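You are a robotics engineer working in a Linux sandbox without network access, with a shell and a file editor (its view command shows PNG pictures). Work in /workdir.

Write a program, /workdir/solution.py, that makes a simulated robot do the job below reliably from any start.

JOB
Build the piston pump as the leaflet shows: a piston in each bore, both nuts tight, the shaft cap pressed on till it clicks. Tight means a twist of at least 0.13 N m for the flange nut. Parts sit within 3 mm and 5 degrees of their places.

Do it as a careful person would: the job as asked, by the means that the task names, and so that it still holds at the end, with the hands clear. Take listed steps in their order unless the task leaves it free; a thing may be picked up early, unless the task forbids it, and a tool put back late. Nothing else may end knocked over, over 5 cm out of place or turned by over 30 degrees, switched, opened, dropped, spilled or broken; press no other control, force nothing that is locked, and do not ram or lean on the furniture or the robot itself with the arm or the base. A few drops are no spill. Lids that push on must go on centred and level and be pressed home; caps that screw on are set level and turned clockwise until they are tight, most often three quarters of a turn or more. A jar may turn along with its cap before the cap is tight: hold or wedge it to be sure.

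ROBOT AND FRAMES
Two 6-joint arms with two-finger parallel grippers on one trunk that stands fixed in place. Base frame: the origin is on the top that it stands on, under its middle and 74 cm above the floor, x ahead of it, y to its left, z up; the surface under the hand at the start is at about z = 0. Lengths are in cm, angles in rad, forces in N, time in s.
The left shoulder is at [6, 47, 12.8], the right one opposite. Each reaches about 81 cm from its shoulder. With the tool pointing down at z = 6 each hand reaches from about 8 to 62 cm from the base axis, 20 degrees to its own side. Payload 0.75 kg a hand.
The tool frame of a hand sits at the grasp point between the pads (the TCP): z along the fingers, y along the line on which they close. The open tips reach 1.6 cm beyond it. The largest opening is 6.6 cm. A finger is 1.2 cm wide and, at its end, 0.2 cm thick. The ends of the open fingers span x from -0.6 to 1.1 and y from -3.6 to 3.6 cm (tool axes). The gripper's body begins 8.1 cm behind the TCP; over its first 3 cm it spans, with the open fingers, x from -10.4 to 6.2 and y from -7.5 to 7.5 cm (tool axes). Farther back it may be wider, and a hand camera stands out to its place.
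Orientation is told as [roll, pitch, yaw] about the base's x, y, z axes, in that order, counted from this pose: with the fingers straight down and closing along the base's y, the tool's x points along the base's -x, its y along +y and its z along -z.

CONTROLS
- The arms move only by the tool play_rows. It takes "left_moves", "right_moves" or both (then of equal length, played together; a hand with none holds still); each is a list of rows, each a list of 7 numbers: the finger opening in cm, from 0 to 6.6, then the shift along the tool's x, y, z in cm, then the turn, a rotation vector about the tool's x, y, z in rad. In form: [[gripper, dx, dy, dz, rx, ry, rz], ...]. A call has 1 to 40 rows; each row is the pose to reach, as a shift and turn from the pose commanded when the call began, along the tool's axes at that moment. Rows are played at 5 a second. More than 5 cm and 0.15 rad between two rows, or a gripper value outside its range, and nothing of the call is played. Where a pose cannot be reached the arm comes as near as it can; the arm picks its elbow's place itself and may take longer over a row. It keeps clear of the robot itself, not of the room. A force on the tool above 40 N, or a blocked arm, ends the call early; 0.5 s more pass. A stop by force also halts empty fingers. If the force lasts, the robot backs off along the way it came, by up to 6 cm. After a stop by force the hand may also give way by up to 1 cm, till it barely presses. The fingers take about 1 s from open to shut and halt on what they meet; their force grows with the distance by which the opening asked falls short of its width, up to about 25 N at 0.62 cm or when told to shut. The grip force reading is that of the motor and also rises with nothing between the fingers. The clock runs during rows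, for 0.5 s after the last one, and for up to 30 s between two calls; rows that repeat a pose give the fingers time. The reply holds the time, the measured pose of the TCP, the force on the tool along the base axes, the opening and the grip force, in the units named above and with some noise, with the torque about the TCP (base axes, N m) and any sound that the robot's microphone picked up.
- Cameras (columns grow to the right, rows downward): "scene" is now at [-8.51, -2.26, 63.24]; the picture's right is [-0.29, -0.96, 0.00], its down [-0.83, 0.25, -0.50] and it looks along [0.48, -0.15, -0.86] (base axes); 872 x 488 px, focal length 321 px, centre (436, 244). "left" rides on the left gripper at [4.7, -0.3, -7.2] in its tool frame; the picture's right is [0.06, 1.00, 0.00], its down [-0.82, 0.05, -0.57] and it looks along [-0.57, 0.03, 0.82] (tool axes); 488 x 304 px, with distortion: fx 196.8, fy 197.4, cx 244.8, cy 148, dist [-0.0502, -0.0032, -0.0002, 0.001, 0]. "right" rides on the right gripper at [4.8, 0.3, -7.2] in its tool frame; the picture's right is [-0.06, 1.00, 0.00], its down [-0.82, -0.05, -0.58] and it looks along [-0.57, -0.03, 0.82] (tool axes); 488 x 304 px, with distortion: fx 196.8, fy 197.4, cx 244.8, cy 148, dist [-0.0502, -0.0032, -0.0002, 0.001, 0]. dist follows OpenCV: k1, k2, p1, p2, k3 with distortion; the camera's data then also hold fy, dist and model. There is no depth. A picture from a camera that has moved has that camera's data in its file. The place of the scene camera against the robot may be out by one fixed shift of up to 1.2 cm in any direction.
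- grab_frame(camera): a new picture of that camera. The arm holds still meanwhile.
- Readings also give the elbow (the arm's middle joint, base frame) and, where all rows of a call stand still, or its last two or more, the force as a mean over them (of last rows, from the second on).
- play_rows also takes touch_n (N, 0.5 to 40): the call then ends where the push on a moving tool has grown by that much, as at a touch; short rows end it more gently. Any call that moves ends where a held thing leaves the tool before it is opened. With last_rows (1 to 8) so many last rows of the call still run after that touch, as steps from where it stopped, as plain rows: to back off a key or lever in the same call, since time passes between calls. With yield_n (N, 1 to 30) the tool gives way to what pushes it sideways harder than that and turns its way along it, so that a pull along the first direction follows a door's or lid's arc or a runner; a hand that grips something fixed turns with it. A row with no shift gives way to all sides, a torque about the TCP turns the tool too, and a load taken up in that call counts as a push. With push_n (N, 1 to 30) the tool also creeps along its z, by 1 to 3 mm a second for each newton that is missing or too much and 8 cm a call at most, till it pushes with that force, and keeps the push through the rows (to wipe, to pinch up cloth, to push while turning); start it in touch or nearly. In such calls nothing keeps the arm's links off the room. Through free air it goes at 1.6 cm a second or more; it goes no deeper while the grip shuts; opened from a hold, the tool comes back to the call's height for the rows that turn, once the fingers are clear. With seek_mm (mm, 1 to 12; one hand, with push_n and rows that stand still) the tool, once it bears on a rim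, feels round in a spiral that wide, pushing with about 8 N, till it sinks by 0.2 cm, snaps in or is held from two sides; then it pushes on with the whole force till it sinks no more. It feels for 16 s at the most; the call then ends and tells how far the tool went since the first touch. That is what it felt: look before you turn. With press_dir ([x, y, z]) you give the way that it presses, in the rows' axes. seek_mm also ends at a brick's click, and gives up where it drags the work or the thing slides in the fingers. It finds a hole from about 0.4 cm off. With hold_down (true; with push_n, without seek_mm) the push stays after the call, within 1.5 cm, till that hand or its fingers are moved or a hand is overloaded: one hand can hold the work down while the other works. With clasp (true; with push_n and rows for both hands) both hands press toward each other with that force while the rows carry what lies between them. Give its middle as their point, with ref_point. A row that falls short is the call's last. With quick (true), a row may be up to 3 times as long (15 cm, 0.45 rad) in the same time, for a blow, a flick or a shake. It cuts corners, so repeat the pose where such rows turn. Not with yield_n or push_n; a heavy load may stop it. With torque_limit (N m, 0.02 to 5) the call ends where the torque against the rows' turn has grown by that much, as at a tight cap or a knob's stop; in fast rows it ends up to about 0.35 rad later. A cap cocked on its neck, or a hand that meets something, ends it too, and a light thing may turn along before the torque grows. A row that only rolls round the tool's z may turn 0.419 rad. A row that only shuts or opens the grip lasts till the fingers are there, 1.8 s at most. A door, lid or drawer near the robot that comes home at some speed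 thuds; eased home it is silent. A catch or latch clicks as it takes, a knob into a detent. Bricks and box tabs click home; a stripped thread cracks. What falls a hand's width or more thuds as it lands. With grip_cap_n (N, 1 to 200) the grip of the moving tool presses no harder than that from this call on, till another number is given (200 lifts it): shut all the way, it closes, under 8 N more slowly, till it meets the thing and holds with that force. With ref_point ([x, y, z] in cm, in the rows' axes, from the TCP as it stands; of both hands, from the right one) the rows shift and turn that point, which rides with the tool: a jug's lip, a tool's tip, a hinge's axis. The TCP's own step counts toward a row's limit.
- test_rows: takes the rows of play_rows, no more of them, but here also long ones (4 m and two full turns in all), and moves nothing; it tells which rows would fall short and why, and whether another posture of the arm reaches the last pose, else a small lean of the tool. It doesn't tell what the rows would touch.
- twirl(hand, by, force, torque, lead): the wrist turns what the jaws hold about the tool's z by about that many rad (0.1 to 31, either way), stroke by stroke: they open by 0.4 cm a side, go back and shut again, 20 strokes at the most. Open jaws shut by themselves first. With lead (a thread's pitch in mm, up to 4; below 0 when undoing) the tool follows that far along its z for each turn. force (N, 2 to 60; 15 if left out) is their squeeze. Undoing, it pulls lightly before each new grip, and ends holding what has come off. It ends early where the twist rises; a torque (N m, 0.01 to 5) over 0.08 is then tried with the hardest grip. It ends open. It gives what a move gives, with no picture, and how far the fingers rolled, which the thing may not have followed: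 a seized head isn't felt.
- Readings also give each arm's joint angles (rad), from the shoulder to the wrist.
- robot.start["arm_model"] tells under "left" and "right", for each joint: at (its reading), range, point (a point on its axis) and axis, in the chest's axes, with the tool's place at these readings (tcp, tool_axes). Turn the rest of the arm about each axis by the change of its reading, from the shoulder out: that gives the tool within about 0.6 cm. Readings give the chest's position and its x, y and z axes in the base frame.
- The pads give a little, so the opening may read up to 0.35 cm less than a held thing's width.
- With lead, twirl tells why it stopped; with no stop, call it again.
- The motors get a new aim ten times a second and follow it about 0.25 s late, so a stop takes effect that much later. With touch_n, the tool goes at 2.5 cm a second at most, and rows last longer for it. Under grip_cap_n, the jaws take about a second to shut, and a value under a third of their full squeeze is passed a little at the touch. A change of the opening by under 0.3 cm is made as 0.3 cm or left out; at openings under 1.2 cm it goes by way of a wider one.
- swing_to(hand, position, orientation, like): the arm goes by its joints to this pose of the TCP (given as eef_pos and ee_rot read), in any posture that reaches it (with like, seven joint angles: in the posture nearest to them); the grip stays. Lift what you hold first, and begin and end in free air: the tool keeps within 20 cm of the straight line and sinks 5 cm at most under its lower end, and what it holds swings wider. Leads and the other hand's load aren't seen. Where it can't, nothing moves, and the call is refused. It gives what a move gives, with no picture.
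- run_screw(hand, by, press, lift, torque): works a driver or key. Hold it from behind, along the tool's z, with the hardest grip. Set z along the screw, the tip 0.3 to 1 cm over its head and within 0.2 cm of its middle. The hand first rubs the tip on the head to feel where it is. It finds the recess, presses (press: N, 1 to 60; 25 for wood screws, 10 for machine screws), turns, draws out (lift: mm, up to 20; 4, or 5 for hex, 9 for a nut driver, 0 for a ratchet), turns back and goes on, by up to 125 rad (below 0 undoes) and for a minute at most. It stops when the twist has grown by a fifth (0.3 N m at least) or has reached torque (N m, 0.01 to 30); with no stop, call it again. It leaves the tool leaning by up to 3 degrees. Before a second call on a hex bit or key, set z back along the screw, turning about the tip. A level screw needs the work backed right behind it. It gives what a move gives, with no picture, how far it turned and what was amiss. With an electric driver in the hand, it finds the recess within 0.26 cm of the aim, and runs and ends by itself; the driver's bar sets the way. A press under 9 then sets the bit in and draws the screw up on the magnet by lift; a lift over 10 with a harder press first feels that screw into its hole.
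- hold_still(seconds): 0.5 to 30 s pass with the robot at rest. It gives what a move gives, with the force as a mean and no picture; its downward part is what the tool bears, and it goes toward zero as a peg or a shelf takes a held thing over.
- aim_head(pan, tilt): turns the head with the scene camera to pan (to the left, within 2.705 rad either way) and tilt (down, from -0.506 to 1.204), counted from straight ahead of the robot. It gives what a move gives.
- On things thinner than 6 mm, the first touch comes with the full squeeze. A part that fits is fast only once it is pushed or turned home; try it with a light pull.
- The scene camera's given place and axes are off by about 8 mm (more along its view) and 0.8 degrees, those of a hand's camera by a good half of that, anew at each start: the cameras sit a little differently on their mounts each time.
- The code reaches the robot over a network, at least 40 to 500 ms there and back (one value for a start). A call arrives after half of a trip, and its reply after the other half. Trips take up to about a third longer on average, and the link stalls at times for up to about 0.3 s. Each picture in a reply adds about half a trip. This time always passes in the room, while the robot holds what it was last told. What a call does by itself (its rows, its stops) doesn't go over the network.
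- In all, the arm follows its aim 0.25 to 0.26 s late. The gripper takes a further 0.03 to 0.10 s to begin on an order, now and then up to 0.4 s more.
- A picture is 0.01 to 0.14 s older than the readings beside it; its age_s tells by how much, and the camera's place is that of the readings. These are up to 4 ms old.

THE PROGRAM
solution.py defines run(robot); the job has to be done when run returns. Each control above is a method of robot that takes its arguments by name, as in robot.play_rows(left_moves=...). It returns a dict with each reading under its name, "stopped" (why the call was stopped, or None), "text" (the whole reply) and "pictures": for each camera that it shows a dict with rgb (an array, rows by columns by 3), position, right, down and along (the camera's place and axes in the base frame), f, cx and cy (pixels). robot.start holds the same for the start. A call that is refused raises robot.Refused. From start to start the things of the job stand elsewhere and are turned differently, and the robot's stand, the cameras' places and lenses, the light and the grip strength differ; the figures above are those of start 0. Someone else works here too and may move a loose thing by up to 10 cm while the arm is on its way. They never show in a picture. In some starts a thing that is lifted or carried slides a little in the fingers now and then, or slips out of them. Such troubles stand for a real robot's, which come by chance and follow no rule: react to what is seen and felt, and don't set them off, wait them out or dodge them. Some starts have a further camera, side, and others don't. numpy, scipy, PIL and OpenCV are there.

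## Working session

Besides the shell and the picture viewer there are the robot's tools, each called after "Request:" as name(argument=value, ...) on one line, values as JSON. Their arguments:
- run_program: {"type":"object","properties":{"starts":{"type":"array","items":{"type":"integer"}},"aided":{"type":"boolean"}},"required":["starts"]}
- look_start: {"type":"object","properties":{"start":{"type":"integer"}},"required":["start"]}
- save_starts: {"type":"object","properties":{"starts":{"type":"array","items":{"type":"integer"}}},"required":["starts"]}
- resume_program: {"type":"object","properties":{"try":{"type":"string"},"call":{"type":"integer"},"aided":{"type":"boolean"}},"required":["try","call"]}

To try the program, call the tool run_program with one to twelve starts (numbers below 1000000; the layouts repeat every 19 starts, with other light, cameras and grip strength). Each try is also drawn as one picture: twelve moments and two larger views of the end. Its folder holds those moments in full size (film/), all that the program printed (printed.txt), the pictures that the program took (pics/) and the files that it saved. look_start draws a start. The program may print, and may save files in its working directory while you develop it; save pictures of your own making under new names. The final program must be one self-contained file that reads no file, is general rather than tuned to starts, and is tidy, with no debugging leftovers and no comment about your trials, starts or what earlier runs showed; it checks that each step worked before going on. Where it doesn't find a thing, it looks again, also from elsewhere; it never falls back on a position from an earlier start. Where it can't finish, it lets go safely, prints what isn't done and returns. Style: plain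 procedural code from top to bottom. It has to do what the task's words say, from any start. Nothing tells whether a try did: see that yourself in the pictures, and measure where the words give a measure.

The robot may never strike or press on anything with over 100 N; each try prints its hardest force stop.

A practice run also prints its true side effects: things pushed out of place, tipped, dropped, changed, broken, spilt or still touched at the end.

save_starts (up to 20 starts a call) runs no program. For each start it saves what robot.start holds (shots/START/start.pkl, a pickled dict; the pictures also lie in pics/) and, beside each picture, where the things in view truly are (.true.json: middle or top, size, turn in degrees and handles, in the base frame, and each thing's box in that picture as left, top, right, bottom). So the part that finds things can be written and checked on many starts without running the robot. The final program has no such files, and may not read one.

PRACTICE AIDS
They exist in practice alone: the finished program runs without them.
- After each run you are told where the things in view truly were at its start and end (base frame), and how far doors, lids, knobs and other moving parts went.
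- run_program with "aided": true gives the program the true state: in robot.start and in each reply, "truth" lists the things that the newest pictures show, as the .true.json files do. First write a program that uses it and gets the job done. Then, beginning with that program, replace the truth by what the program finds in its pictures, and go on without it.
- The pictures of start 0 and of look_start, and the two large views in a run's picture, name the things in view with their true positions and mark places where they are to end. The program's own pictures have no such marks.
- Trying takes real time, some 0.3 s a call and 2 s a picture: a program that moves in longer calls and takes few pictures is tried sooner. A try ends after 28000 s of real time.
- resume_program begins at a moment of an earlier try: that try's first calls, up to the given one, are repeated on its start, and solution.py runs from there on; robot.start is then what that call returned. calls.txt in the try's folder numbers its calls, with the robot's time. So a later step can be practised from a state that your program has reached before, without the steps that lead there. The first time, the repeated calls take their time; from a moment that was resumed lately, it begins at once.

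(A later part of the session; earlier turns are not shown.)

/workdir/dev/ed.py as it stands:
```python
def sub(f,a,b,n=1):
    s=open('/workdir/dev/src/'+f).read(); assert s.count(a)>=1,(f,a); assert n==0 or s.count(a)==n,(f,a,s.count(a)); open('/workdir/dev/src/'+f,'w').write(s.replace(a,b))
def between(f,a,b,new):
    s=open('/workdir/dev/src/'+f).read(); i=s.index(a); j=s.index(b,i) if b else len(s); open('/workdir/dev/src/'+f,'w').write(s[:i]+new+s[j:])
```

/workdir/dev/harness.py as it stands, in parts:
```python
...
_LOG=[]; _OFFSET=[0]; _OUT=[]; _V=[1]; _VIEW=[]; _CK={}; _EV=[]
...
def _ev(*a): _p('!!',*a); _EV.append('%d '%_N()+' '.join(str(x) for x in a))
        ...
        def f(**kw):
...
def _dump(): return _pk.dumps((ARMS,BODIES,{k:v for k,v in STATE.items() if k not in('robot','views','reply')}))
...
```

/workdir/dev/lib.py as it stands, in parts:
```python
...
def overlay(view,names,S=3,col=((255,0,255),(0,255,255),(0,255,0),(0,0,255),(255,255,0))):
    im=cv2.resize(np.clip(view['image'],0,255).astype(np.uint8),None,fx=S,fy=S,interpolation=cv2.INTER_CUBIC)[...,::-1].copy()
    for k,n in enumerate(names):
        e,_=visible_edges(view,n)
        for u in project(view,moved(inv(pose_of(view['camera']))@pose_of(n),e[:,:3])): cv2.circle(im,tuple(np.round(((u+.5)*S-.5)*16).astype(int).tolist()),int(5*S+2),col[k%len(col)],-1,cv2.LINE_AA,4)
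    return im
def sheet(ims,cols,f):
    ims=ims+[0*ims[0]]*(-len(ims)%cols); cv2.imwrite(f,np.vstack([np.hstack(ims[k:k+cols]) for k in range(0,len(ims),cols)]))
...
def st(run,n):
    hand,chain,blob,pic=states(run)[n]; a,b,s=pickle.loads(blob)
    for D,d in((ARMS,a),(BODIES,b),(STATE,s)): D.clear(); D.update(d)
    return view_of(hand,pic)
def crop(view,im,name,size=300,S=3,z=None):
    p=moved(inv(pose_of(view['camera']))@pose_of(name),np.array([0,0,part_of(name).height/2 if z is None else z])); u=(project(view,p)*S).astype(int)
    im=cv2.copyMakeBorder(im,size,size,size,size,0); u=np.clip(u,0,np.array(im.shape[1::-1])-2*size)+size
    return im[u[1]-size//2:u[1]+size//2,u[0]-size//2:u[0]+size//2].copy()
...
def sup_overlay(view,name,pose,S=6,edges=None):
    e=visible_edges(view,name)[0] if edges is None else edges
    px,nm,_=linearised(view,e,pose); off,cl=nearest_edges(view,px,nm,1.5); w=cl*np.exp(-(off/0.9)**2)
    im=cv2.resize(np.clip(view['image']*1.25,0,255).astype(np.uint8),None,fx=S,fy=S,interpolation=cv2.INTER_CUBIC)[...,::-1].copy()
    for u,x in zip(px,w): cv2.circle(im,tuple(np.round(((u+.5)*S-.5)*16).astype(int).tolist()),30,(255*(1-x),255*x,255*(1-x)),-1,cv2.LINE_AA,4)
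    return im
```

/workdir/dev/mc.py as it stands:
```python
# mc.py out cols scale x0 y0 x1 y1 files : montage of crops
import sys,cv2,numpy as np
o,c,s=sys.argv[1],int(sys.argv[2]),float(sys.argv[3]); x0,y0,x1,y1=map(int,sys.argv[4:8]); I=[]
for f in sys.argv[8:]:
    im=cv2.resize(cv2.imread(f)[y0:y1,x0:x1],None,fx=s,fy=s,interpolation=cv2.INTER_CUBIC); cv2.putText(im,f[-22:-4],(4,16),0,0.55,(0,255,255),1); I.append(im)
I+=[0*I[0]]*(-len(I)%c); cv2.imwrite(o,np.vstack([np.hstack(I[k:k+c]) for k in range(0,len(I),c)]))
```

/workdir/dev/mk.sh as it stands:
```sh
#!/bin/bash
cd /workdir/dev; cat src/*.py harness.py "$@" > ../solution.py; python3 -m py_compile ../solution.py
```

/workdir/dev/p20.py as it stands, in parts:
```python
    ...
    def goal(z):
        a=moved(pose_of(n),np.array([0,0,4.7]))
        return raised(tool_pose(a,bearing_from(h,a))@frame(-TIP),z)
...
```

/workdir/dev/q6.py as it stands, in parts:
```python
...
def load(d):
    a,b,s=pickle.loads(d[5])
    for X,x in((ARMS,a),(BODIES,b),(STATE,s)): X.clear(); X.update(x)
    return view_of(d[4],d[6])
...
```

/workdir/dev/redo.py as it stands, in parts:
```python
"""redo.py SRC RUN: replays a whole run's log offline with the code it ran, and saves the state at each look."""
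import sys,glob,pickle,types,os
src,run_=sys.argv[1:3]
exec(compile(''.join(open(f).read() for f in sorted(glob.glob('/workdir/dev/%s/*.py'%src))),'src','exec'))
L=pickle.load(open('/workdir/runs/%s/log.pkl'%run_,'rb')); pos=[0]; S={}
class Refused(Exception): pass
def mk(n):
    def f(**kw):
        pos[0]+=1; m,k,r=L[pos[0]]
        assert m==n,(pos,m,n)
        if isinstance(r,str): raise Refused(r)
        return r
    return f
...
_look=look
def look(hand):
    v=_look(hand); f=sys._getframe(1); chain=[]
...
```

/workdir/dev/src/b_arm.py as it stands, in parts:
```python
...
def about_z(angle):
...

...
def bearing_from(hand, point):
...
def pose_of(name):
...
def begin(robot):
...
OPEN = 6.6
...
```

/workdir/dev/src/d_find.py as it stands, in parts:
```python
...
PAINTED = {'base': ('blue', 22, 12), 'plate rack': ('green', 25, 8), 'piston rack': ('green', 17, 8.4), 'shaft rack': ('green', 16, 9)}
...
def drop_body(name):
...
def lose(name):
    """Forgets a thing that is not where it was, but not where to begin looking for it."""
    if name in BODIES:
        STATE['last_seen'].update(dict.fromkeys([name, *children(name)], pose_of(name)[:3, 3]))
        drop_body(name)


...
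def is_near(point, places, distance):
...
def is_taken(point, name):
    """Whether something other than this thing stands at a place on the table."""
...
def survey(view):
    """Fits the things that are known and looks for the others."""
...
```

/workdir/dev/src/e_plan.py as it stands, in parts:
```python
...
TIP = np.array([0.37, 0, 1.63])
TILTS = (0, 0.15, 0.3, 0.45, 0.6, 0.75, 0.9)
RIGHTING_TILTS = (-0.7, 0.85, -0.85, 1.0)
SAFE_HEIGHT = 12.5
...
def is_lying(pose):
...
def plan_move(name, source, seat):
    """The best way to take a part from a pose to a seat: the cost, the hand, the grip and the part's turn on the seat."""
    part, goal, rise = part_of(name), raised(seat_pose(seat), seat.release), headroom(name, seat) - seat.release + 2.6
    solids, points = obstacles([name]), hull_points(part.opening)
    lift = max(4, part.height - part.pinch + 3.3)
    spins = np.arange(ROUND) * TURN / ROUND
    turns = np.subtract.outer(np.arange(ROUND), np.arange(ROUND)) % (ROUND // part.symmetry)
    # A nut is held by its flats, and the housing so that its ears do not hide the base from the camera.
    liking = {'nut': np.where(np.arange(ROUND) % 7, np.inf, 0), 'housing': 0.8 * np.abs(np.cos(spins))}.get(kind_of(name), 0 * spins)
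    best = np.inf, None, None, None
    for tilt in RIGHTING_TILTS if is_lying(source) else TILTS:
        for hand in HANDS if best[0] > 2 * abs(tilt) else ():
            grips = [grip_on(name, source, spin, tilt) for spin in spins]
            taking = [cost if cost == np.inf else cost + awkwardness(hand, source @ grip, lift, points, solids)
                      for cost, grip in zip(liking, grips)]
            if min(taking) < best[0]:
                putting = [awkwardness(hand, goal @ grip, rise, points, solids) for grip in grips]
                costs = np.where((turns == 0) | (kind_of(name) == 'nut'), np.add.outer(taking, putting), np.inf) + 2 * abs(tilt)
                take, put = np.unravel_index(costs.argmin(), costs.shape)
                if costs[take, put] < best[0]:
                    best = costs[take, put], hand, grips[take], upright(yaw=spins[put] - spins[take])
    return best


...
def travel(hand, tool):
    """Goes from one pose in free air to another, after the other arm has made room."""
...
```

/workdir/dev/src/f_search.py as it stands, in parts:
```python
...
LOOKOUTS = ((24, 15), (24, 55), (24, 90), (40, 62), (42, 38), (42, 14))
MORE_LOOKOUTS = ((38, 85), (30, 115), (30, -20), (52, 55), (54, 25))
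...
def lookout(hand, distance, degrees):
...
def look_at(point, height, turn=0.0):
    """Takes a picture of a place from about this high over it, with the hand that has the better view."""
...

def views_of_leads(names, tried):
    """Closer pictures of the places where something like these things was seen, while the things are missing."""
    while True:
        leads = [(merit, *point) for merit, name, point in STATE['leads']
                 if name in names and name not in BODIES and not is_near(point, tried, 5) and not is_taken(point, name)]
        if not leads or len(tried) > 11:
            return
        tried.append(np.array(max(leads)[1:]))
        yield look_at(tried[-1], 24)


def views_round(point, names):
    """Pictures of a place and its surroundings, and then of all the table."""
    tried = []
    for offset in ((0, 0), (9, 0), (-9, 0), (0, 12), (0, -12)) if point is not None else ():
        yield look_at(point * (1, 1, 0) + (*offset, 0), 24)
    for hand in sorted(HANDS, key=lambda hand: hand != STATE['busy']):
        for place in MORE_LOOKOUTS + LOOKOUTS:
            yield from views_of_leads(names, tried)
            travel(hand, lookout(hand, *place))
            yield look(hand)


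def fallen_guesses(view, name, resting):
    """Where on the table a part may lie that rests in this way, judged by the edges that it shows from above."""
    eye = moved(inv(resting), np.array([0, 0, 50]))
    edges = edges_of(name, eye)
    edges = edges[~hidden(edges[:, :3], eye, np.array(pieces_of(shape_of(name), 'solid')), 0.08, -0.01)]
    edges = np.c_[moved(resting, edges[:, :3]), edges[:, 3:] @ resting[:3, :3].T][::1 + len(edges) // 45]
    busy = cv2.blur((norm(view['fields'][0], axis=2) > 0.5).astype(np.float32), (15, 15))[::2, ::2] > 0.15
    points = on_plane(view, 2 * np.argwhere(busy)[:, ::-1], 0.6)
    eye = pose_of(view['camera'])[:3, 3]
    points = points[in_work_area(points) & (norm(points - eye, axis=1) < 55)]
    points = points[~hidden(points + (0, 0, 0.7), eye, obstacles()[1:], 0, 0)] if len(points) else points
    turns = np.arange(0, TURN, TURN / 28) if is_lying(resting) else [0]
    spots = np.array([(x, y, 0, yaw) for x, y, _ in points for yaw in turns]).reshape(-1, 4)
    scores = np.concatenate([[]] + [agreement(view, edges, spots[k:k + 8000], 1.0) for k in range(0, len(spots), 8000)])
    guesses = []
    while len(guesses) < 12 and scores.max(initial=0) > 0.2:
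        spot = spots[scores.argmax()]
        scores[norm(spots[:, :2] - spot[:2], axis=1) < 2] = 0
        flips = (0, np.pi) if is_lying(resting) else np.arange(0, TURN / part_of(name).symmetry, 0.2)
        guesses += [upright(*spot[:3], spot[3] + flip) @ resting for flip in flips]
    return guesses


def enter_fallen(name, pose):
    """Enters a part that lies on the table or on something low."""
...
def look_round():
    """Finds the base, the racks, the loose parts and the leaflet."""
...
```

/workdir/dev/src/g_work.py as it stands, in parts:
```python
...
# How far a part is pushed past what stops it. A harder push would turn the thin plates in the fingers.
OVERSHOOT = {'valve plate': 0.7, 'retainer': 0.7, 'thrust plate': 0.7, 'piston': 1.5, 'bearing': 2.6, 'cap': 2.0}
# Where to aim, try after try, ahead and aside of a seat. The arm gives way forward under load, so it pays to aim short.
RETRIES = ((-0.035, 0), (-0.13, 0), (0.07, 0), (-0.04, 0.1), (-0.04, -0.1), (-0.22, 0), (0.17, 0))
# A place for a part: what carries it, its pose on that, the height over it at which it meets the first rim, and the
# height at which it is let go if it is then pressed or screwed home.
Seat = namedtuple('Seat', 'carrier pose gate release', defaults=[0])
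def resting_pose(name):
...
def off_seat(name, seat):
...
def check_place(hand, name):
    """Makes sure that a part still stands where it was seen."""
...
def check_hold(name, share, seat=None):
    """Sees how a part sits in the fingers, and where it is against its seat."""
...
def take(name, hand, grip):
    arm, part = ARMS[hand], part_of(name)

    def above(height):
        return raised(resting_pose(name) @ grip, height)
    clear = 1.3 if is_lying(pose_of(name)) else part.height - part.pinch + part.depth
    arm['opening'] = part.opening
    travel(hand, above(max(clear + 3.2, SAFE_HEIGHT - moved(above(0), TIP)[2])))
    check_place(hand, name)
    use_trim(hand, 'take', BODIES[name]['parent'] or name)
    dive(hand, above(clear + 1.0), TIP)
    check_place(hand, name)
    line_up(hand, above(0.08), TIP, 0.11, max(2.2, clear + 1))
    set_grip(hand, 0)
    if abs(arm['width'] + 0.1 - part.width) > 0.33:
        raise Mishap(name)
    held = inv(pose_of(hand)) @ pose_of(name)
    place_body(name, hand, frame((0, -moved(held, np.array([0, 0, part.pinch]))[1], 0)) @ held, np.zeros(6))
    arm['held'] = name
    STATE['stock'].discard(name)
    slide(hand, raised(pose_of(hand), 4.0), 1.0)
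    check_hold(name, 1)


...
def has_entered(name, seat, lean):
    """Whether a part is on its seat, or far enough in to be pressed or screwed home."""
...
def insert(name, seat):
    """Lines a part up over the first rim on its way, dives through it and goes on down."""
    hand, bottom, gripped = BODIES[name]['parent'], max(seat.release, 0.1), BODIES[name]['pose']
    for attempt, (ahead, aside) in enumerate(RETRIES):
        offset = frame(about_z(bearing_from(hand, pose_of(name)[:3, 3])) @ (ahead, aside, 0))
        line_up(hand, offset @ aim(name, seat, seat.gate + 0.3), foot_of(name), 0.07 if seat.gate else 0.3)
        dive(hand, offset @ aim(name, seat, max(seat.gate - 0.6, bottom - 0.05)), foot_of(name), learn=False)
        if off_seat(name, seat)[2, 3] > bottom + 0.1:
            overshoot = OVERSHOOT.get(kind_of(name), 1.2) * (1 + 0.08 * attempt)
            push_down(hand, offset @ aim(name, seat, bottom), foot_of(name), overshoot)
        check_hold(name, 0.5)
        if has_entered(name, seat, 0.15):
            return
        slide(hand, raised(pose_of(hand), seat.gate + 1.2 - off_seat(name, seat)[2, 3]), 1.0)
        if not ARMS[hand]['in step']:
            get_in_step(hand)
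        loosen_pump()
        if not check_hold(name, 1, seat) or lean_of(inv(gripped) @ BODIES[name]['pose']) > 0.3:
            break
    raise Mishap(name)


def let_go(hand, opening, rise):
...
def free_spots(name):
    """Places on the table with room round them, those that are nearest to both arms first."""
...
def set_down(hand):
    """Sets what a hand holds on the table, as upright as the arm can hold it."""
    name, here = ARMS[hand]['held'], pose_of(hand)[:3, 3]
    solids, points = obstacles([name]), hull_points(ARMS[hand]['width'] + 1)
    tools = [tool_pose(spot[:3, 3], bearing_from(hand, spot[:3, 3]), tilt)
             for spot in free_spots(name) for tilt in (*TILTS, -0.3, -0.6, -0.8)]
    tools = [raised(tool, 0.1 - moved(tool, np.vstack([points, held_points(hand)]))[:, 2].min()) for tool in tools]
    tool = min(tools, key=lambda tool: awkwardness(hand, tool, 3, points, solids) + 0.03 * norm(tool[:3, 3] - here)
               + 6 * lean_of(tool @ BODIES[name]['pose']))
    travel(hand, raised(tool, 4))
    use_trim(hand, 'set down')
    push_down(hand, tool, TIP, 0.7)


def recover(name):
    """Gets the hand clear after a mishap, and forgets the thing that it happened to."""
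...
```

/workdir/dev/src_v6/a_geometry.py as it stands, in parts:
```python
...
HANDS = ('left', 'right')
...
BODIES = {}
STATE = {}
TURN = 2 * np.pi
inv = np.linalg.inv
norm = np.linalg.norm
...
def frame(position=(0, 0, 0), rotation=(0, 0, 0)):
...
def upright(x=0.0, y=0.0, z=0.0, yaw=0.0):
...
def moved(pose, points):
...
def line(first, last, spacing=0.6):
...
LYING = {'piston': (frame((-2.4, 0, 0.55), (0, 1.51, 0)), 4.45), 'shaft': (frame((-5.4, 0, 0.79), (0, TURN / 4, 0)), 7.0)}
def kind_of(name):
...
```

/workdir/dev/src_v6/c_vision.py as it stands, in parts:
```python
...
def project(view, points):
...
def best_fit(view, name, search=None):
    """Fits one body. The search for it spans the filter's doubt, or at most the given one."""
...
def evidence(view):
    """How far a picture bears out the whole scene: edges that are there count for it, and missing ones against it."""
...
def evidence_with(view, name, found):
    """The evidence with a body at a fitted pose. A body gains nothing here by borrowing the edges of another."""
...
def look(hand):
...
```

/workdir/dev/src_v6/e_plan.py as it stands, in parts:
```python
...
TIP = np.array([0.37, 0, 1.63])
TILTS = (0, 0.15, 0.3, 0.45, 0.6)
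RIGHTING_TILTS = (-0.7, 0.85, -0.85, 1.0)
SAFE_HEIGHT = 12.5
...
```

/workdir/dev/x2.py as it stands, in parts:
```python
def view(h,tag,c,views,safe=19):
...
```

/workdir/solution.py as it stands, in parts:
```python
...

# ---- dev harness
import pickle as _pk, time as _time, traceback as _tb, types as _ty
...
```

View /tmp/a.png

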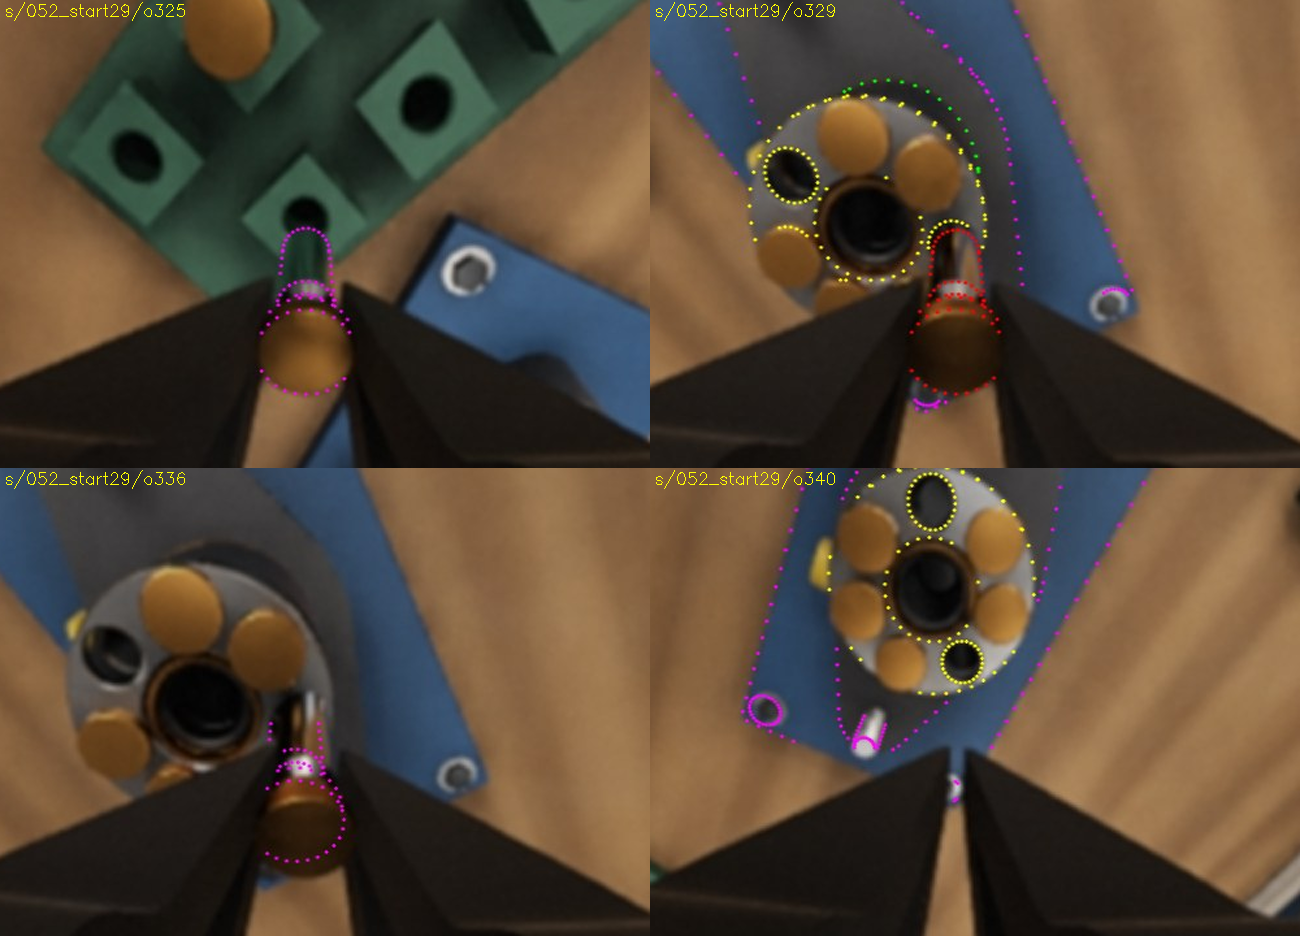

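```bash
cd /workdir/dev; cat > /tmp/e.py <<'E'
from ed import *
sub('e_plan.py','TILTS = (0, 0.15, 0.3, 0.45, 0.6, 0.75, 0.9)','TILTS = (0, 0.15, 0.3, 0.45, 0.6)\nFAR_TILTS = (*TILTS, 0.75, 0.9)')
sub('e_plan.py','RIGHTING_TILTS if is_lying(source) else TILTS:','RIGHTING_TILTS if is_lying(source) else TILTS if seat.carrier else FAR_TILTS:')
sub('g_work.py',"'piston': 1.5, 'bearing'","'piston': 1.15, 'bearing'")
between('g_work.py','# Where to aim, try after try','# A place for a part','''# Where to aim, try after try, ahead and aside of a seat: the camera tells least well how far ahead a part is.
RETRIES = ((0, 0), (-0.1, 0), (0.1, 0), (0, 0.1), (0, -0.1), (-0.2, 0), (0.2, 0))
''')
sub('g_work.py','''    for attempt, (ahead, aside) in enumerate(RETRIES):
        offset = frame(about_z(bearing_from(hand, pose_of(name)[:3, 3])) @ (ahead, aside, 0))
''','''    # The arm gives way forward under load. That frees a ring that was aimed short, and jams one that went too far.
    short = 0 if kind_of(name) == 'piston' else 0.035
    for attempt, (ahead, aside) in enumerate(RETRIES):
        offset = frame(about_z(bearing_from(hand, pose_of(name)[:3, 3])) @ (ahead - short, aside, 0))
''')
sub('g_work.py','''        check_hold(name, 0.5)
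        if has_entered(name, seat, 0.15):
''','''        sure = check_hold(name, 0.5) or off_seat(name, seat)[2, 3] < bottom + 0.2
        if sure and has_entered(name, seat, 0.15):
''')
sub('g_work.py','''    travel(hand, above(max(clear + 3.2, SAFE_HEIGHT - moved(above(0), TIP)[2])))
    check_place(hand, name)
''','''    # A tilted hand has to stand back to see the part.
    height, pointing = max(clear + 3.2, SAFE_HEIGHT - moved(above(0), TIP)[2]), above(0)[:3, 2]
    back = max(0, height / -pointing[2] - 4 / (norm(pointing[:2]) + 1e-6)) * (above(0)[2, 0] < 0)
    travel(hand, frame(pointing * (-back, -back, 0)) @ above(height))
    check_place(hand, name)
    if back:
        travel(hand, above(clear + 3.2))
''')
sub('g_work.py','for tilt in (*TILTS, -0.3, -0.6, -0.8)]','for tilt in (*FAR_TILTS, -0.3, -0.6, -0.8)]')
E
PYTHONPATH=. python3 /tmp/e.py; ./tr.sh 052_start6 58 70 'ev|left fingers|right fingers|base|shaft|housing|pis' | cut -c1-60 | grep -av "0\.[0-2][0-9]/" | tr '\n' '|' | cut -c1-1500; python3 mc.py /tmp/a.png 2 0.65 0 0 1080 672 ../runs/052_start6/o055.jpg ../runs/052_start6/o059.jpg ../runs/052_start16/o112.jpg ../runs/052_start29/o350.jpg; ls ../runs/052_start16 | grep o11;  ls ../runs/052_start29 | grep -E 'o3[45]'
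```

```text
 travel 58 left [47.3 12.71 24. ] miss [ 0.07 -0.01 0.04] t | look 59 left| fit barrel 0.48/1.00 [ 0.2 -0.1 -0.02 -0. 0. -0.02]| LOOK AT [70.14 1.21 0. ] 24 0| travel 60 left [50.61 15.16 24. ] miss [ 0.05 -0.03 0.13] t| look 61 left| fit barrel 0.49/1.00 [-0.03 0.05 -0.02 -0. 0. 0.03]| fit barrel 0.49/1.00 [ 1.42 -2.46 -0.01 -0. -0. 0.14]| LOOK AT [52.14 1.21 0. ] 24 0| travel 62 left [41.5 11.78 24. ] miss [-0.01 0. -0.13] t 98| look 63 left| fit barrel 0.46/1.00 [-0.08 0.08 -0.01 -0. 0. -0.03]| LOOK AT [61.14 13.21 0. ] 24 0| travel 64 left [48.35 21.05 24. ] miss [-0.02 0.12 -0.06] t| look 65 left| fit barrel 0.39/0.87 [ 0.05 -0.13 0. -0. 0. 0.02]| LOOK AT [ 61.14 -10.79 0. ] 24 0| travel 66 left [32. 47. 36.] miss [ 0.09 -0.07 -0.05] t 105| travel 67 right [ 46.1 -20.67 24. ] miss [ 0. 0.08 -0.02] t| look 68 right| fit barrel 0.33/0.88 [ 0.23 0.22 -0. 0. -0. 0.04]| LOOK AT [59.26 3.37 0. ] 24 0| travel 69 right [ 44.01 -11.06 24. ] miss [ 0.1 -0. 0.04] t| look 70 right| fit barrel 0.49/1.00 [ 0.07 -0.01 -0.01 0. -0. 0.01]| fit barrel 0.37/1.00 [ 2.83 -0.17 -0.01 0. -0. -0.1 ]|
o113.jpg
o115.jpg
o117.jpg
o119.jpg
o340.jpg
o344.jpg
o346.jpg
o348.jpg
o350.jpg
o352.jpg
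o354.jpg
o356.jpg
o358.jpg[ WARN:0@0.025] global loadsave.cpp:275 findDecoder imread_('../runs/052_start16/o112.jpg'): can't open/read file: check file path/integrity
Traceback (most recent call last):
  File "/workdir/dev/mc.py", line 5, in <module>
    im=cv2.resize(cv2.imread(f)[y0:y1,x0:x1],None,fx=s,fy=s,interpolation=cv2.INTER_CUBIC); cv2.putText(im,f[-22:-4],(4,16),0,0.55,(0,255,255),1); I.append(im)
                  ~~~~~~~~~~~~~^^^^^^^^^^^^^
TypeError: 'NoneType' object is not subscriptable
```

```bash
cd /workdir/dev; python3 mc.py /tmp/a.png 2 0.75 80 0 1000 520 ../runs/052_start6/o059.jpg ../runs/052_start6/o070.jpg ../runs/052_start16/o113.jpg ../runs/052_start29/o354.jpg; (python3 redo.py src_v7x 052_start16 2>/dev/null; true) >/dev/null; mkdir -p src_v7; python3 - <<'P'
s=open('/workdir/runs/052_start16/solution.py').read(); open('/workdir/dev/src_v7/all.py','w').write(s[:s.index('# ---- dev harness')])
P
(python3 redo.py src_v7 052_start16 | tail -1; python3 redo.py src_v7 052_start6 | tail -1; python3 redo.py src_v6 051_start17 | tail -1) & python3 redo.py src_v7 052_start29 | tail -1; wait
```

```text
052_start16 [167] 168 64
052_start6 [116] 117 49
051_start17 [183] 184 72
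052_start29 [431] 432 143
```

View /tmp/a.png

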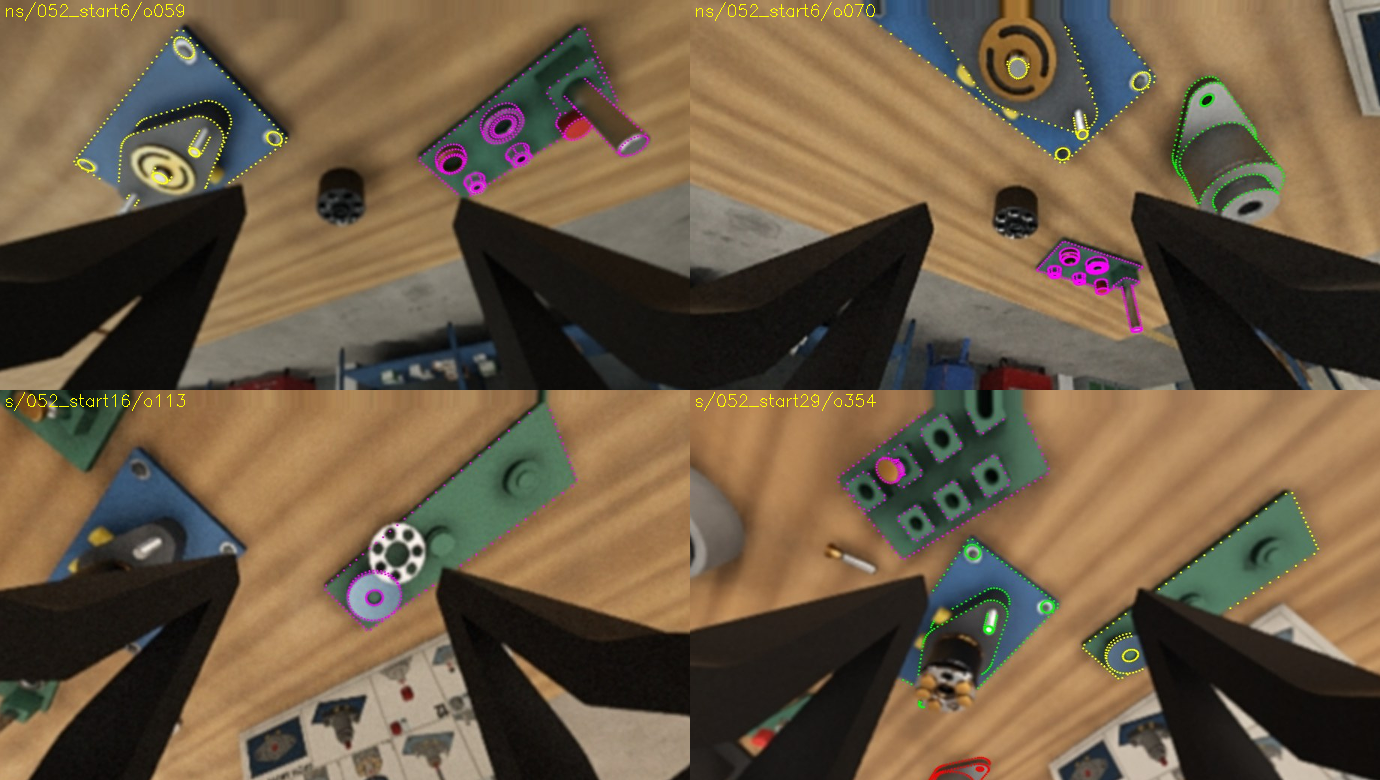

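```bash
cd /workdir/dev; cat > /tmp/e.py <<'E'
from ed import *
sub('d_find.py','''    if name in BODIES:
        STATE['last_seen']''','''    STATE['leads'] = [lead for lead in STATE['leads'] if lead[1] != name]
    if name in BODIES:
        STATE['last_seen']''')
between('f_search.py','def views_of_leads','def fallen_guesses','''def views_of_leads(names, tried):
    """Closer pictures of the places where something like these things was seen, while the things are missing."""
    while True:
        leads = [(merit, name, *point) for merit, name, point in STATE['leads']
                 if name in names and name not in BODIES and not is_near(point, tried, 5) and not is_taken(point, name)]
        if not leads or len(tried) > 11:
            return
        _, name, *point = max(leads)
        tried.append(np.array(point))
        yield look_at(tried[-1], 24 if name in PAINTED else 16)


def views_round(point, names):
    """Pictures of a place and its surroundings, and then of all the table."""
    tried = []
    for offset in ((0, 0), (9, 0), (-9, 0), (0, 12), (0, -12)) if point is not None else ():
        yield look_at(point * (1, 1, 0) + (*offset, 0), 24)
        yield from views_of_leads(names, tried)
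    for hand in sorted(HANDS, key=lambda hand: hand != STATE['busy']):
        for place in MORE_LOOKOUTS + LOOKOUTS:
            yield from views_of_leads(names, tried)
            travel(hand, lookout(hand, *place))
            yield look(hand)


''')
E
PYTHONPATH=. python3 /tmp/e.py; cat > h1.py <<'P'
from lib import *
import lib
for n in (348,350,352,354,356):
    v=st('052_start29',n); survey(v); name='piston 7'
    if name in BODIES: drop_body(name)
    t=time.time(); G=fallen_guesses(v,name,LYING['piston'][0]); out=[]; ev0=evidence(v)
    for k,g in enumerate(G):
        enter_fallen(name,g); f=best_fit(v,name); c=moved(g,np.array([0,0,2.35]))
        if norm(c[:2]-(14.4,6))<2.5: out.append('%d* %.2f/%.2f ev%+.0f n%d'%(k//2,f['merit'],f['share'],evidence_with(v,name,f)-ev0 if 'pose' in f else 0,f.get('count',0)))
        elif f['merit']>0.42: out.append('%d %.2f ev%+.0f'%(k//2,f['merit'],evidence_with(v,name,f)-ev0))
        drop_body(name)
    print(n,'dist %.0f'%norm(pose_of(v['camera'])[:3,3]-(14.4,6,0.7)),'%.1fs'%(time.time()-t),out)
P
python3 h1.py
```

```text
348 dist 33 2.5s []
350 dist 35 2.1s ['4 0.48 ev+4', '4 0.43 ev+1']
352 dist 32 2.4s []
354 dist 37 2.2s ['2 0.46 ev+0']
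356 dist 30 1.8s ['0 0.46 ev+3', '1 0.44 ev+2', '5 0.43 ev+0']
```

```bash
cd /workdir/dev; cat > h2.py <<'P'
from lib import *
import lib
ims=[]
for n in (348,354,356):
    v=st('052_start29',n); survey(v); name='piston 7'
    if name in BODIES: drop_body(name)
    G=fallen_guesses(v,name,LYING['piston'][0]); im=overlay(v,[],S=1); cam=inv(pose_of(v['camera']))
    for k,g in enumerate(G[::2]):
        u=project(v,moved(cam@g,np.array([[0,0,0],[0,0,4.7]]))).astype(int); cv2.line(im,tuple(u[0].tolist()),tuple(u[1].tolist()),(0,255,255),1); cv2.putText(im,str(k),tuple(u[1].tolist()),0,0.35,(0,0,255),1)
    best=None
    for yaw in np.arange(0,TURN,0.2):
        enter_fallen(name,upright(14.4,6,0,yaw)@LYING['piston'][0]); f=best_fit(v,name)
        if 'pose' in f and (best is None or f['merit']>best[0]['merit']): best=f,yaw
        drop_body(name)
    if best:
        f,yaw=best; ev0=evidence(v); enter_fallen(name,upright(14.4,6,0,yaw)@LYING['piston'][0]); print(n,yaw,f['merit'],f['count'],evidence_with(v,name,f)-ev0)
        big=crop(v,sup_overlay(v,name,f['pose']),name,336,6)
    else: big=np.zeros((336,336,3),np.uint8)
    fl=cv2.cvtColor((np.clip(norm(v['fields'][0],axis=2),0,1)*255).astype(np.uint8),cv2.COLOR_GRAY2BGR)
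    ims.append(np.hstack([im,fl,big]))
sheet(ims,1,'/tmp/a.png')
P
python3 h2.py
```

```text
348 4.800000000000001 0.35615912562374163 119 7.516199064508044
354 6.0 0.3256361351265521 117 -2.827474623264095
```

View /tmp/a.png

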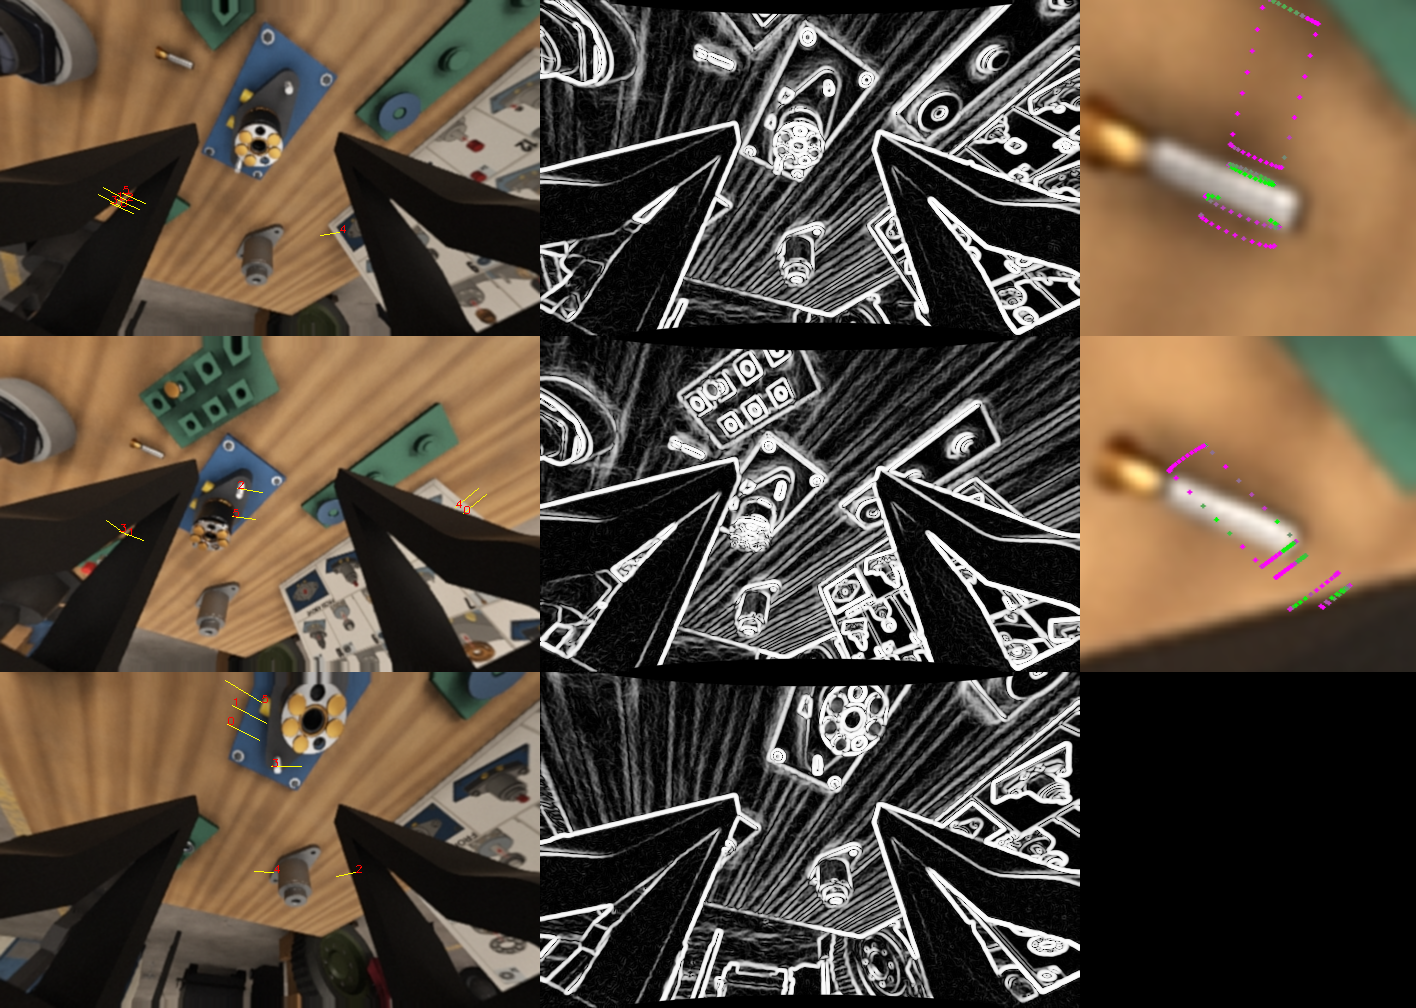

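```bash
cd /workdir/dev; cat > pd.py <<'P'
NAMES={'valve plate':'valve plate','barrel':'cylinder barrel','collar':'guide collar','retainer':'retainer plate','piston':'piston','shaft':'drive shaft','thrust plate':'thrust plate','bearing':'shaft bearing','housing':'pump housing','nut':'flange nut','cap':'cap'}
def main(robot):
    begin(robot); look_round(); D=[]; rng=np.random.default_rng(int(abs(robot.start['left_eef_pos'][0])*1000)); known=[]
    _V.clear()
    def snap(name,tag,view):
        r=_LOG[-1][2]; T=[t for t in r.get('truth',[]) if NAMES[kind_of(name)] in t['name'] and 'holder' not in t['name']]
        D.append((name,tag,view['hand'],_dump(),r['pictures'][view['hand']],T)); return T
    try:
      for name in ['valve plate','barrel','collar','retainer','piston 1','piston 4','piston 6','thrust plate','bearing','nut 1','cap','nut 2','piston 2','shaft','housing']:
        try:
            spot=free_spots(name)[0]
            cost,hand,grip,_=plan_move(name,resting_pose(name),Seat(None,spot,0))
            if cost==np.inf: continue
            take(name,hand,grip); here=pose_of(hand)
            if rng.random()<0.7:
                share=rng.uniform(0,0.75); goal=here.copy(); goal[:2,3]+=share*(pose_of('base')[:2,3]-here[:2,3]); goal[2,3]=12.5+here[2,3]-pose_of(name)[2,3]
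                travel(hand,goal)
            at=pose_of(name)[:3,3]
            lose(name); let_go(hand,OPEN,4.0)
            T=snap(name,'far',look_at(at*(1,1,0),22))
            T+=snap(name,'far',look_at(at*(1,1,0)+(9,0,0),22))
            T=[t for t in T if not is_near(np.array(t['centre']),[pose_of(n)[:3,3] for n in BODIES if kind_of(n)==kind_of(name)]+[k[1] for k in known if k[0]==kind_of(name)],1.3)]
            if not T: _ev('UNSEEN',name,at); continue
            t=min(T,key=lambda t:norm(np.array(t['centre'])[:2]-at[:2])); c=np.array(t['centre']); known.append((kind_of(name),c))
            _OUT.append('DROP %s from %s to %s tilt %s'%(name,at,c,t['tilt']))
            for turn in (0,0.8): snap(name,'near',look_at(c,11,turn))
            for k in range(1,5): D[-k]=D[-k][:5]+(t,)
        except Mishap as m: recover(m.args[0])
    finally: _pk.dump(D,open('drops.pkl','wb'))
P
./mk.sh pd.py
```

```text
(no output)
```

Request:
run_program(starts=[0,9,15], aided=true)

```text
start 0: the program ran to its end; ended at 485 s after 259 calls; force stops 0; side effects: none; picture: runs/053_start0/film.png
truly, at the start (base frame, cm): valve plate middle [43.1, 32.2, 2.7], turned -99.0 degrees; cylinder barrel middle [9.4, -13.6, 2.5], turned -91.0 degrees; guide collar middle [19.4, -20.8, 1.9], turned -91.0 degrees; retainer plate middle [41.8, 23.8, 2.6], turned -99.0 degrees; piston middle [5.6, 26.7, 3.6], turned -106.0 degrees; piston middle [4.5, 22.9, 3.6], turned -106.0 degrees; piston middle [3.4, 19.0, 3.6], turned -106.0 degrees; piston middle [2.3, 15.2, 3.6], turned -106.0 degrees; piston middle [8.9, 23.7, 3.6], turned -106.0 degrees; piston middle [7.8, 19.9, 3.6], turned -106.0 degrees; piston middle [6.7, 16.0, 3.6], turned -106.0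 degrees; drive shaft middle [19.2, -31.8, 6.6], turned -91.0 degrees; thrust plate middle [40.5, 15.4, 2.7], turned -99.0 degrees; shaft bearing middle [19.1, -26.3, 1.8], turned -91.0 degrees; pump housing middle [31.3, -31.8, 4.9], turned -99.0 degrees; flange nut middle [14.6, -20.7, 1.9], turned -91.0 degrees
truly, at the end (base frame, cm): valve plate middle [40.1, 28.8, 1.5], turned -95.0 degrees; cylinder barrel middle [6.7, -8.4, 2.5], turned -91.0 degrees; guide collar middle [19.5, -20.9, 1.9], turned -95.0 degrees; retainer plate middle [39.3, 28.9, 2.0], turned 145.0 degrees; piston middle [8.5, 32.8, 0.7], turned 128.0 degrees; piston middle [8.7, 21.8, 1.9], turned 73.0 degrees; piston middle [3.4, 19.0, 3.6], turned -106.0 degrees; piston middle [9.0, 10.5, 0.7], turned 76.0 degrees; piston middle [8.9, 23.7, 3.6], turned -106.0 degrees; piston middle [16.4, 3.7, 0.7], turned 173.0 degrees; piston middle [6.7, 16.0, 3.6], turned -106.0 degrees; drive shaft middle [17.1, -15.3, 0.8], turned -107.0 degrees; thrust plate middle [40.5, 15.4, 2.7], turned -98.0 degrees; shaft bearing middle [21.6, -12.4, 1.2], turned -96.0 degrees; pump housing middle [32.0, -31.8, 4.9], turned -103.0 degrees; flange nut middle [9.9, -16.3, 1.0], turned 30.0 degrees
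162 TEXT heard: thud
181 TEXT heard: thud
186 UNSEEN cap [ 16.7  -21.21  12.4 ]
196 TEXT heard: thud
201 UNSEEN nut 2 [ 16.21 -18.89  12.46]
232 TEXT heard: thud
259 END OK

start 9: the program ran to its end; ended at 364 s after 237 calls; force stops 0; side effects: none; picture: runs/053_start9/film.png
truly, at the start (base frame, cm): valve plate middle [44.4, 19.5, 2.7], turned -88.0 degrees; cylinder barrel middle [12.1, -10.7, 2.5], turned -94.0 degrees; guide collar middle [10.2, -21.4, 1.9], turned -57.0 degrees; retainer plate middle [44.7, 11.0, 2.6], turned -88.0 degrees; piston middle [19.8, 20.0, 3.6], turned -64.0 degrees; piston middle [21.6, 16.4, 3.6], turned -64.0 degrees; piston middle [23.3, 12.9, 3.6], turned -64.0 degrees; piston middle [25.1, 9.3, 3.6], turned -64.0 degrees; piston middle [24.3, 20.0, 3.6], turned -64.0 degrees; piston middle [26.0, 16.4, 3.6], turned -64.0 degrees; piston middle [27.8, 12.8, 3.6], turned -64.0 degrees; drive shaft middle [16.1, -30.7, 6.6], turned -57.0 degrees; thrust plate middle [45.0, 2.5, 2.7], turned -88.0 degrees; shaft bearing middle [13.0, -26.2, 1.8], turned -57.0 degrees; pump housing middle [47.0, -25.9, 4.9], turned -83.0 degrees; flange nut middle [6.1, -24.0, 1.9], turned -57.0 degrees
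truly, at the end (base frame, cm): 
175 UNSEEN cap [ 12.6  -31.04  12.35]
189 UNSEEN nut 2 [  8.92 -28.66   5.35]
207 UNSEEN piston 2 [22.34 14.05 11.92]
218 TEXT heard: thud
223 UNSEEN shaft [ 18.16 -27.02  12.42]
237 UNSEEN housing [ 46.87 -26.22   2.99]
237 END OK

start 15: the program ran to its end; ended at 585 s after 292 calls; force stops 1, the hardest at 46 N; side effects: none; picture: runs/053_start15/film.png
truly, at the start (base frame, cm): valve plate middle [41.5, 29.1, 2.7], turned -97.0 degrees; cylinder barrel middle [13.6, -21.4, 2.5], turned -77.0 degrees; guide collar middle [25.6, -31.2, 1.9], turned -92.0 degrees; retainer plate middle [40.5, 20.6, 2.6], turned -97.0 degrees; piston middle [19.6, 15.1, 3.6], turned -128.0 degrees; drive shaft middle [25.2, -42.2, 6.6], turned -92.0 degrees; thrust plate middle [39.5, 12.2, 2.7], turned -97.0 degrees; shaft bearing middle [25.2, -36.7, 1.8], turned -92.0 degrees; pump housing middle [43.9, -19.7, 4.9], turned -58.0 degrees; flange nut middle [20.8, -31.0, 1.9], turned -92.0 degrees; flange nut middle [20.6, -36.0, 1.9], turned -92.0 degrees; shaft cap middle [20.2, -41.0, 2.2], turned -92.0 degrees; plate holder middle [40.5, 20.6, 1.4], turned -97.0 degrees; piston holder middle [15.6, 13.1, 1.5], turned -128.0 degrees; shaft holder middle [23.2, -36.6, 2.0], turned -92.0 degrees; leaflet middle [65.6, -10.6, 13.3], turned -89.0 degrees
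truly, at the end (base frame, cm): valve plate middle [41.6, 29.1, 2.7], turned -96.0 degrees; cylinder barrel middle [15.0, -21.0, 2.5], turned -66.0 degrees; guide collar middle [27.6, -27.7, 1.3], turned -93.0 degrees; retainer plate middle [40.5, 20.6, 2.6], turned -97.0 degrees; piston middle [11.6, 23.7, 0.7], turned -110.0 degrees; piston middle [19.1, 7.1, 1.2], turned -136.0 degrees; piston middle [12.7, 12.8, 3.6], turned -127.0 degrees; piston middle [12.3, -7.0, 0.7], turned 148.0 degrees; piston middle [19.6, 15.1, 3.6], turned -123.0 degrees; piston middle [31.5, 10.5, 0.7], turned 3.0 degrees; piston middle [14.7, 8.8, 3.6], turned -127.0 degrees; drive shaft middle [25.7, -37.1, 6.6], turned -91.0 degrees; thrust plate middle [39.5, 12.2, 2.7], turned -97.0 degrees; shaft bearing middle [25.6, -19.7, 0.6], turned -95.0 degrees; pump housing middle [36.3, -14.3, 5.6], turned -86.0 degrees; flange nut middle [22.8, -24.1, 0.7], turned -91.0 degrees
196 TEXT right hand out of reach, approached as far as the arm can: row 7 (row 7: the arm would meet the robo
197 TEXT right hand out of reach, approached as far as the arm can: row 7 (row 7: the arm would meet the robo
202 MISHAP cap ['main', 'take'] [ 20.22 -41.07   1.15]
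212 STOPPED 212 stopped in row 8 (right hand): the force on the tool passed its limit at 46 N (the reading
242 TEXT heard: thud
264 TEXT heard: thud
292 END OK
```

```bash
cd /workdir/dev; grep -ah -E "^DROP|UNSEEN|MISHAP" ../runs/053_start*/trace.txt | sed 's/  */ /g' | cut -c1-100
```

```text
DROP valve plate from [40.08 29.05 12.25] to [40.1 28.8 1.5] tilt 0
!! MISHAP barrel ['main', 'take', 'check_place'] [ 8.8 -13.87 0. ]
DROP collar from [ 19.05 -20.98 5.1 ] to [ 19.5 -20.8 1.9] tilt 0
DROP piston 1 from [ 4.95 26.5 5.07] to [ 8.5 32.8 0.7] tilt 87
DROP piston 4 from [17.61 3.95 12.57] to [ 8.9 10.7 0.7] tilt 87
DROP piston 6 from [15.85 9. 12.44] to [16.4 3.7 0.7] tilt 87
DROP bearing from [ 21.05 -10.17 12.56] to [ 20.8 -10.7 1.8] tilt 0
DROP nut 1 from [20.48 -5.72 12.51] to [ 9.9 -16.3 1. ] tilt 102
!! UNSEEN cap [ 16.7 -21.21 12.4 ]
!! UNSEEN nut 2 [ 16.21 -18.89 12.46]
DROP piston 2 from [ 5.27 21.01 12.43] to [ 8.7 21.8 1.9] tilt 86
DROP shaft from [ 20.7 -15. 12.36] to [ 17.1 -15.3 0.8] tilt 90
DROP housing from [ 30.47 -32.09 3.67] to [ 32. -31.8 4.9] tilt 0
DROP valve plate from [41.67 29.11 6.31] to [41.6 29.1 2.7] tilt 0
DROP barrel from [ 17.53 -17.29 12.12] to [ 15. -21. 2.5] tilt 0
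DROP collar from [ 27.25 -16.44 12.58] to [ 27.6 -27.6 1.3] tilt 29
DROP piston 1 from [17.68 19.15 5.01] to [11.6 23.7 0.7] tilt 87
DROP piston 4 from [19.48 2.08 12.34] to [12.3 -7. 0.7] tilt 87
DROP piston 6 from [22.53 4.2 12.45] to [31.5 10.5 0.7] tilt 87
DROP bearing from [ 26.82 -19.4 12.58] to [ 25.6 -19.7 0.6] tilt 0
DROP nut 1 from [ 22.68 -24.28 12.56] to [ 22.8 -24.1 0.7] tilt 0
!! MISHAP cap ['main', 'take'] [ 20.22 -41.07 1.15]
DROP nut 2 from [ 20.6 -36.02 5.78] to [ 20.6 -35.9 1.9] tilt 0
DROP piston 2 from [21.85 5.82 12.51] to [19.1 7.1 1.2] tilt 71
DROP shaft from [ 25.38 -37.42 12.41] to [ 25.7 -37.1 6.6] tilt 0
DROP housing from [ 34.7 -11.91 11.96] to [ 36.3 -14.3 5.6] tilt 12
DROP barrel from [ 12.47 -11.28 11.85] to [ 10.9 -12.3 2.5] tilt 0
DROP collar from [ 11.37 -20.83 12.42] to [ 11.9 -20.9 1.9] tilt 0
DROP piston 1 from [19.64 19.91 5.16] to [13.8 24.6 0.7] tilt 87
DROP piston 4 from [25.13 9.13 4.94] to [17.5 9.5 0.7] tilt 87
DROP piston 6 from [26. 16.41 4.99] to [24.4 17.3 3.6] tilt 87
!! UNSEEN bearing [ 21.95 -14.42 12.62]
!! UNSEEN nut 1 [ 16.59 -15.95 12.46]
!! UNSEEN cap [ 12.6 -31.04 12.35]
!! UNSEEN nut 2 [ 8.92 -28.66 5.35]
!! UNSEEN piston 2 [22.34 14.05 11.92]
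!! UNSEEN shaft [ 18.16 -27.02 12.42]
!! UNSEEN housing [ 46.87 -26.22 2.99]
```

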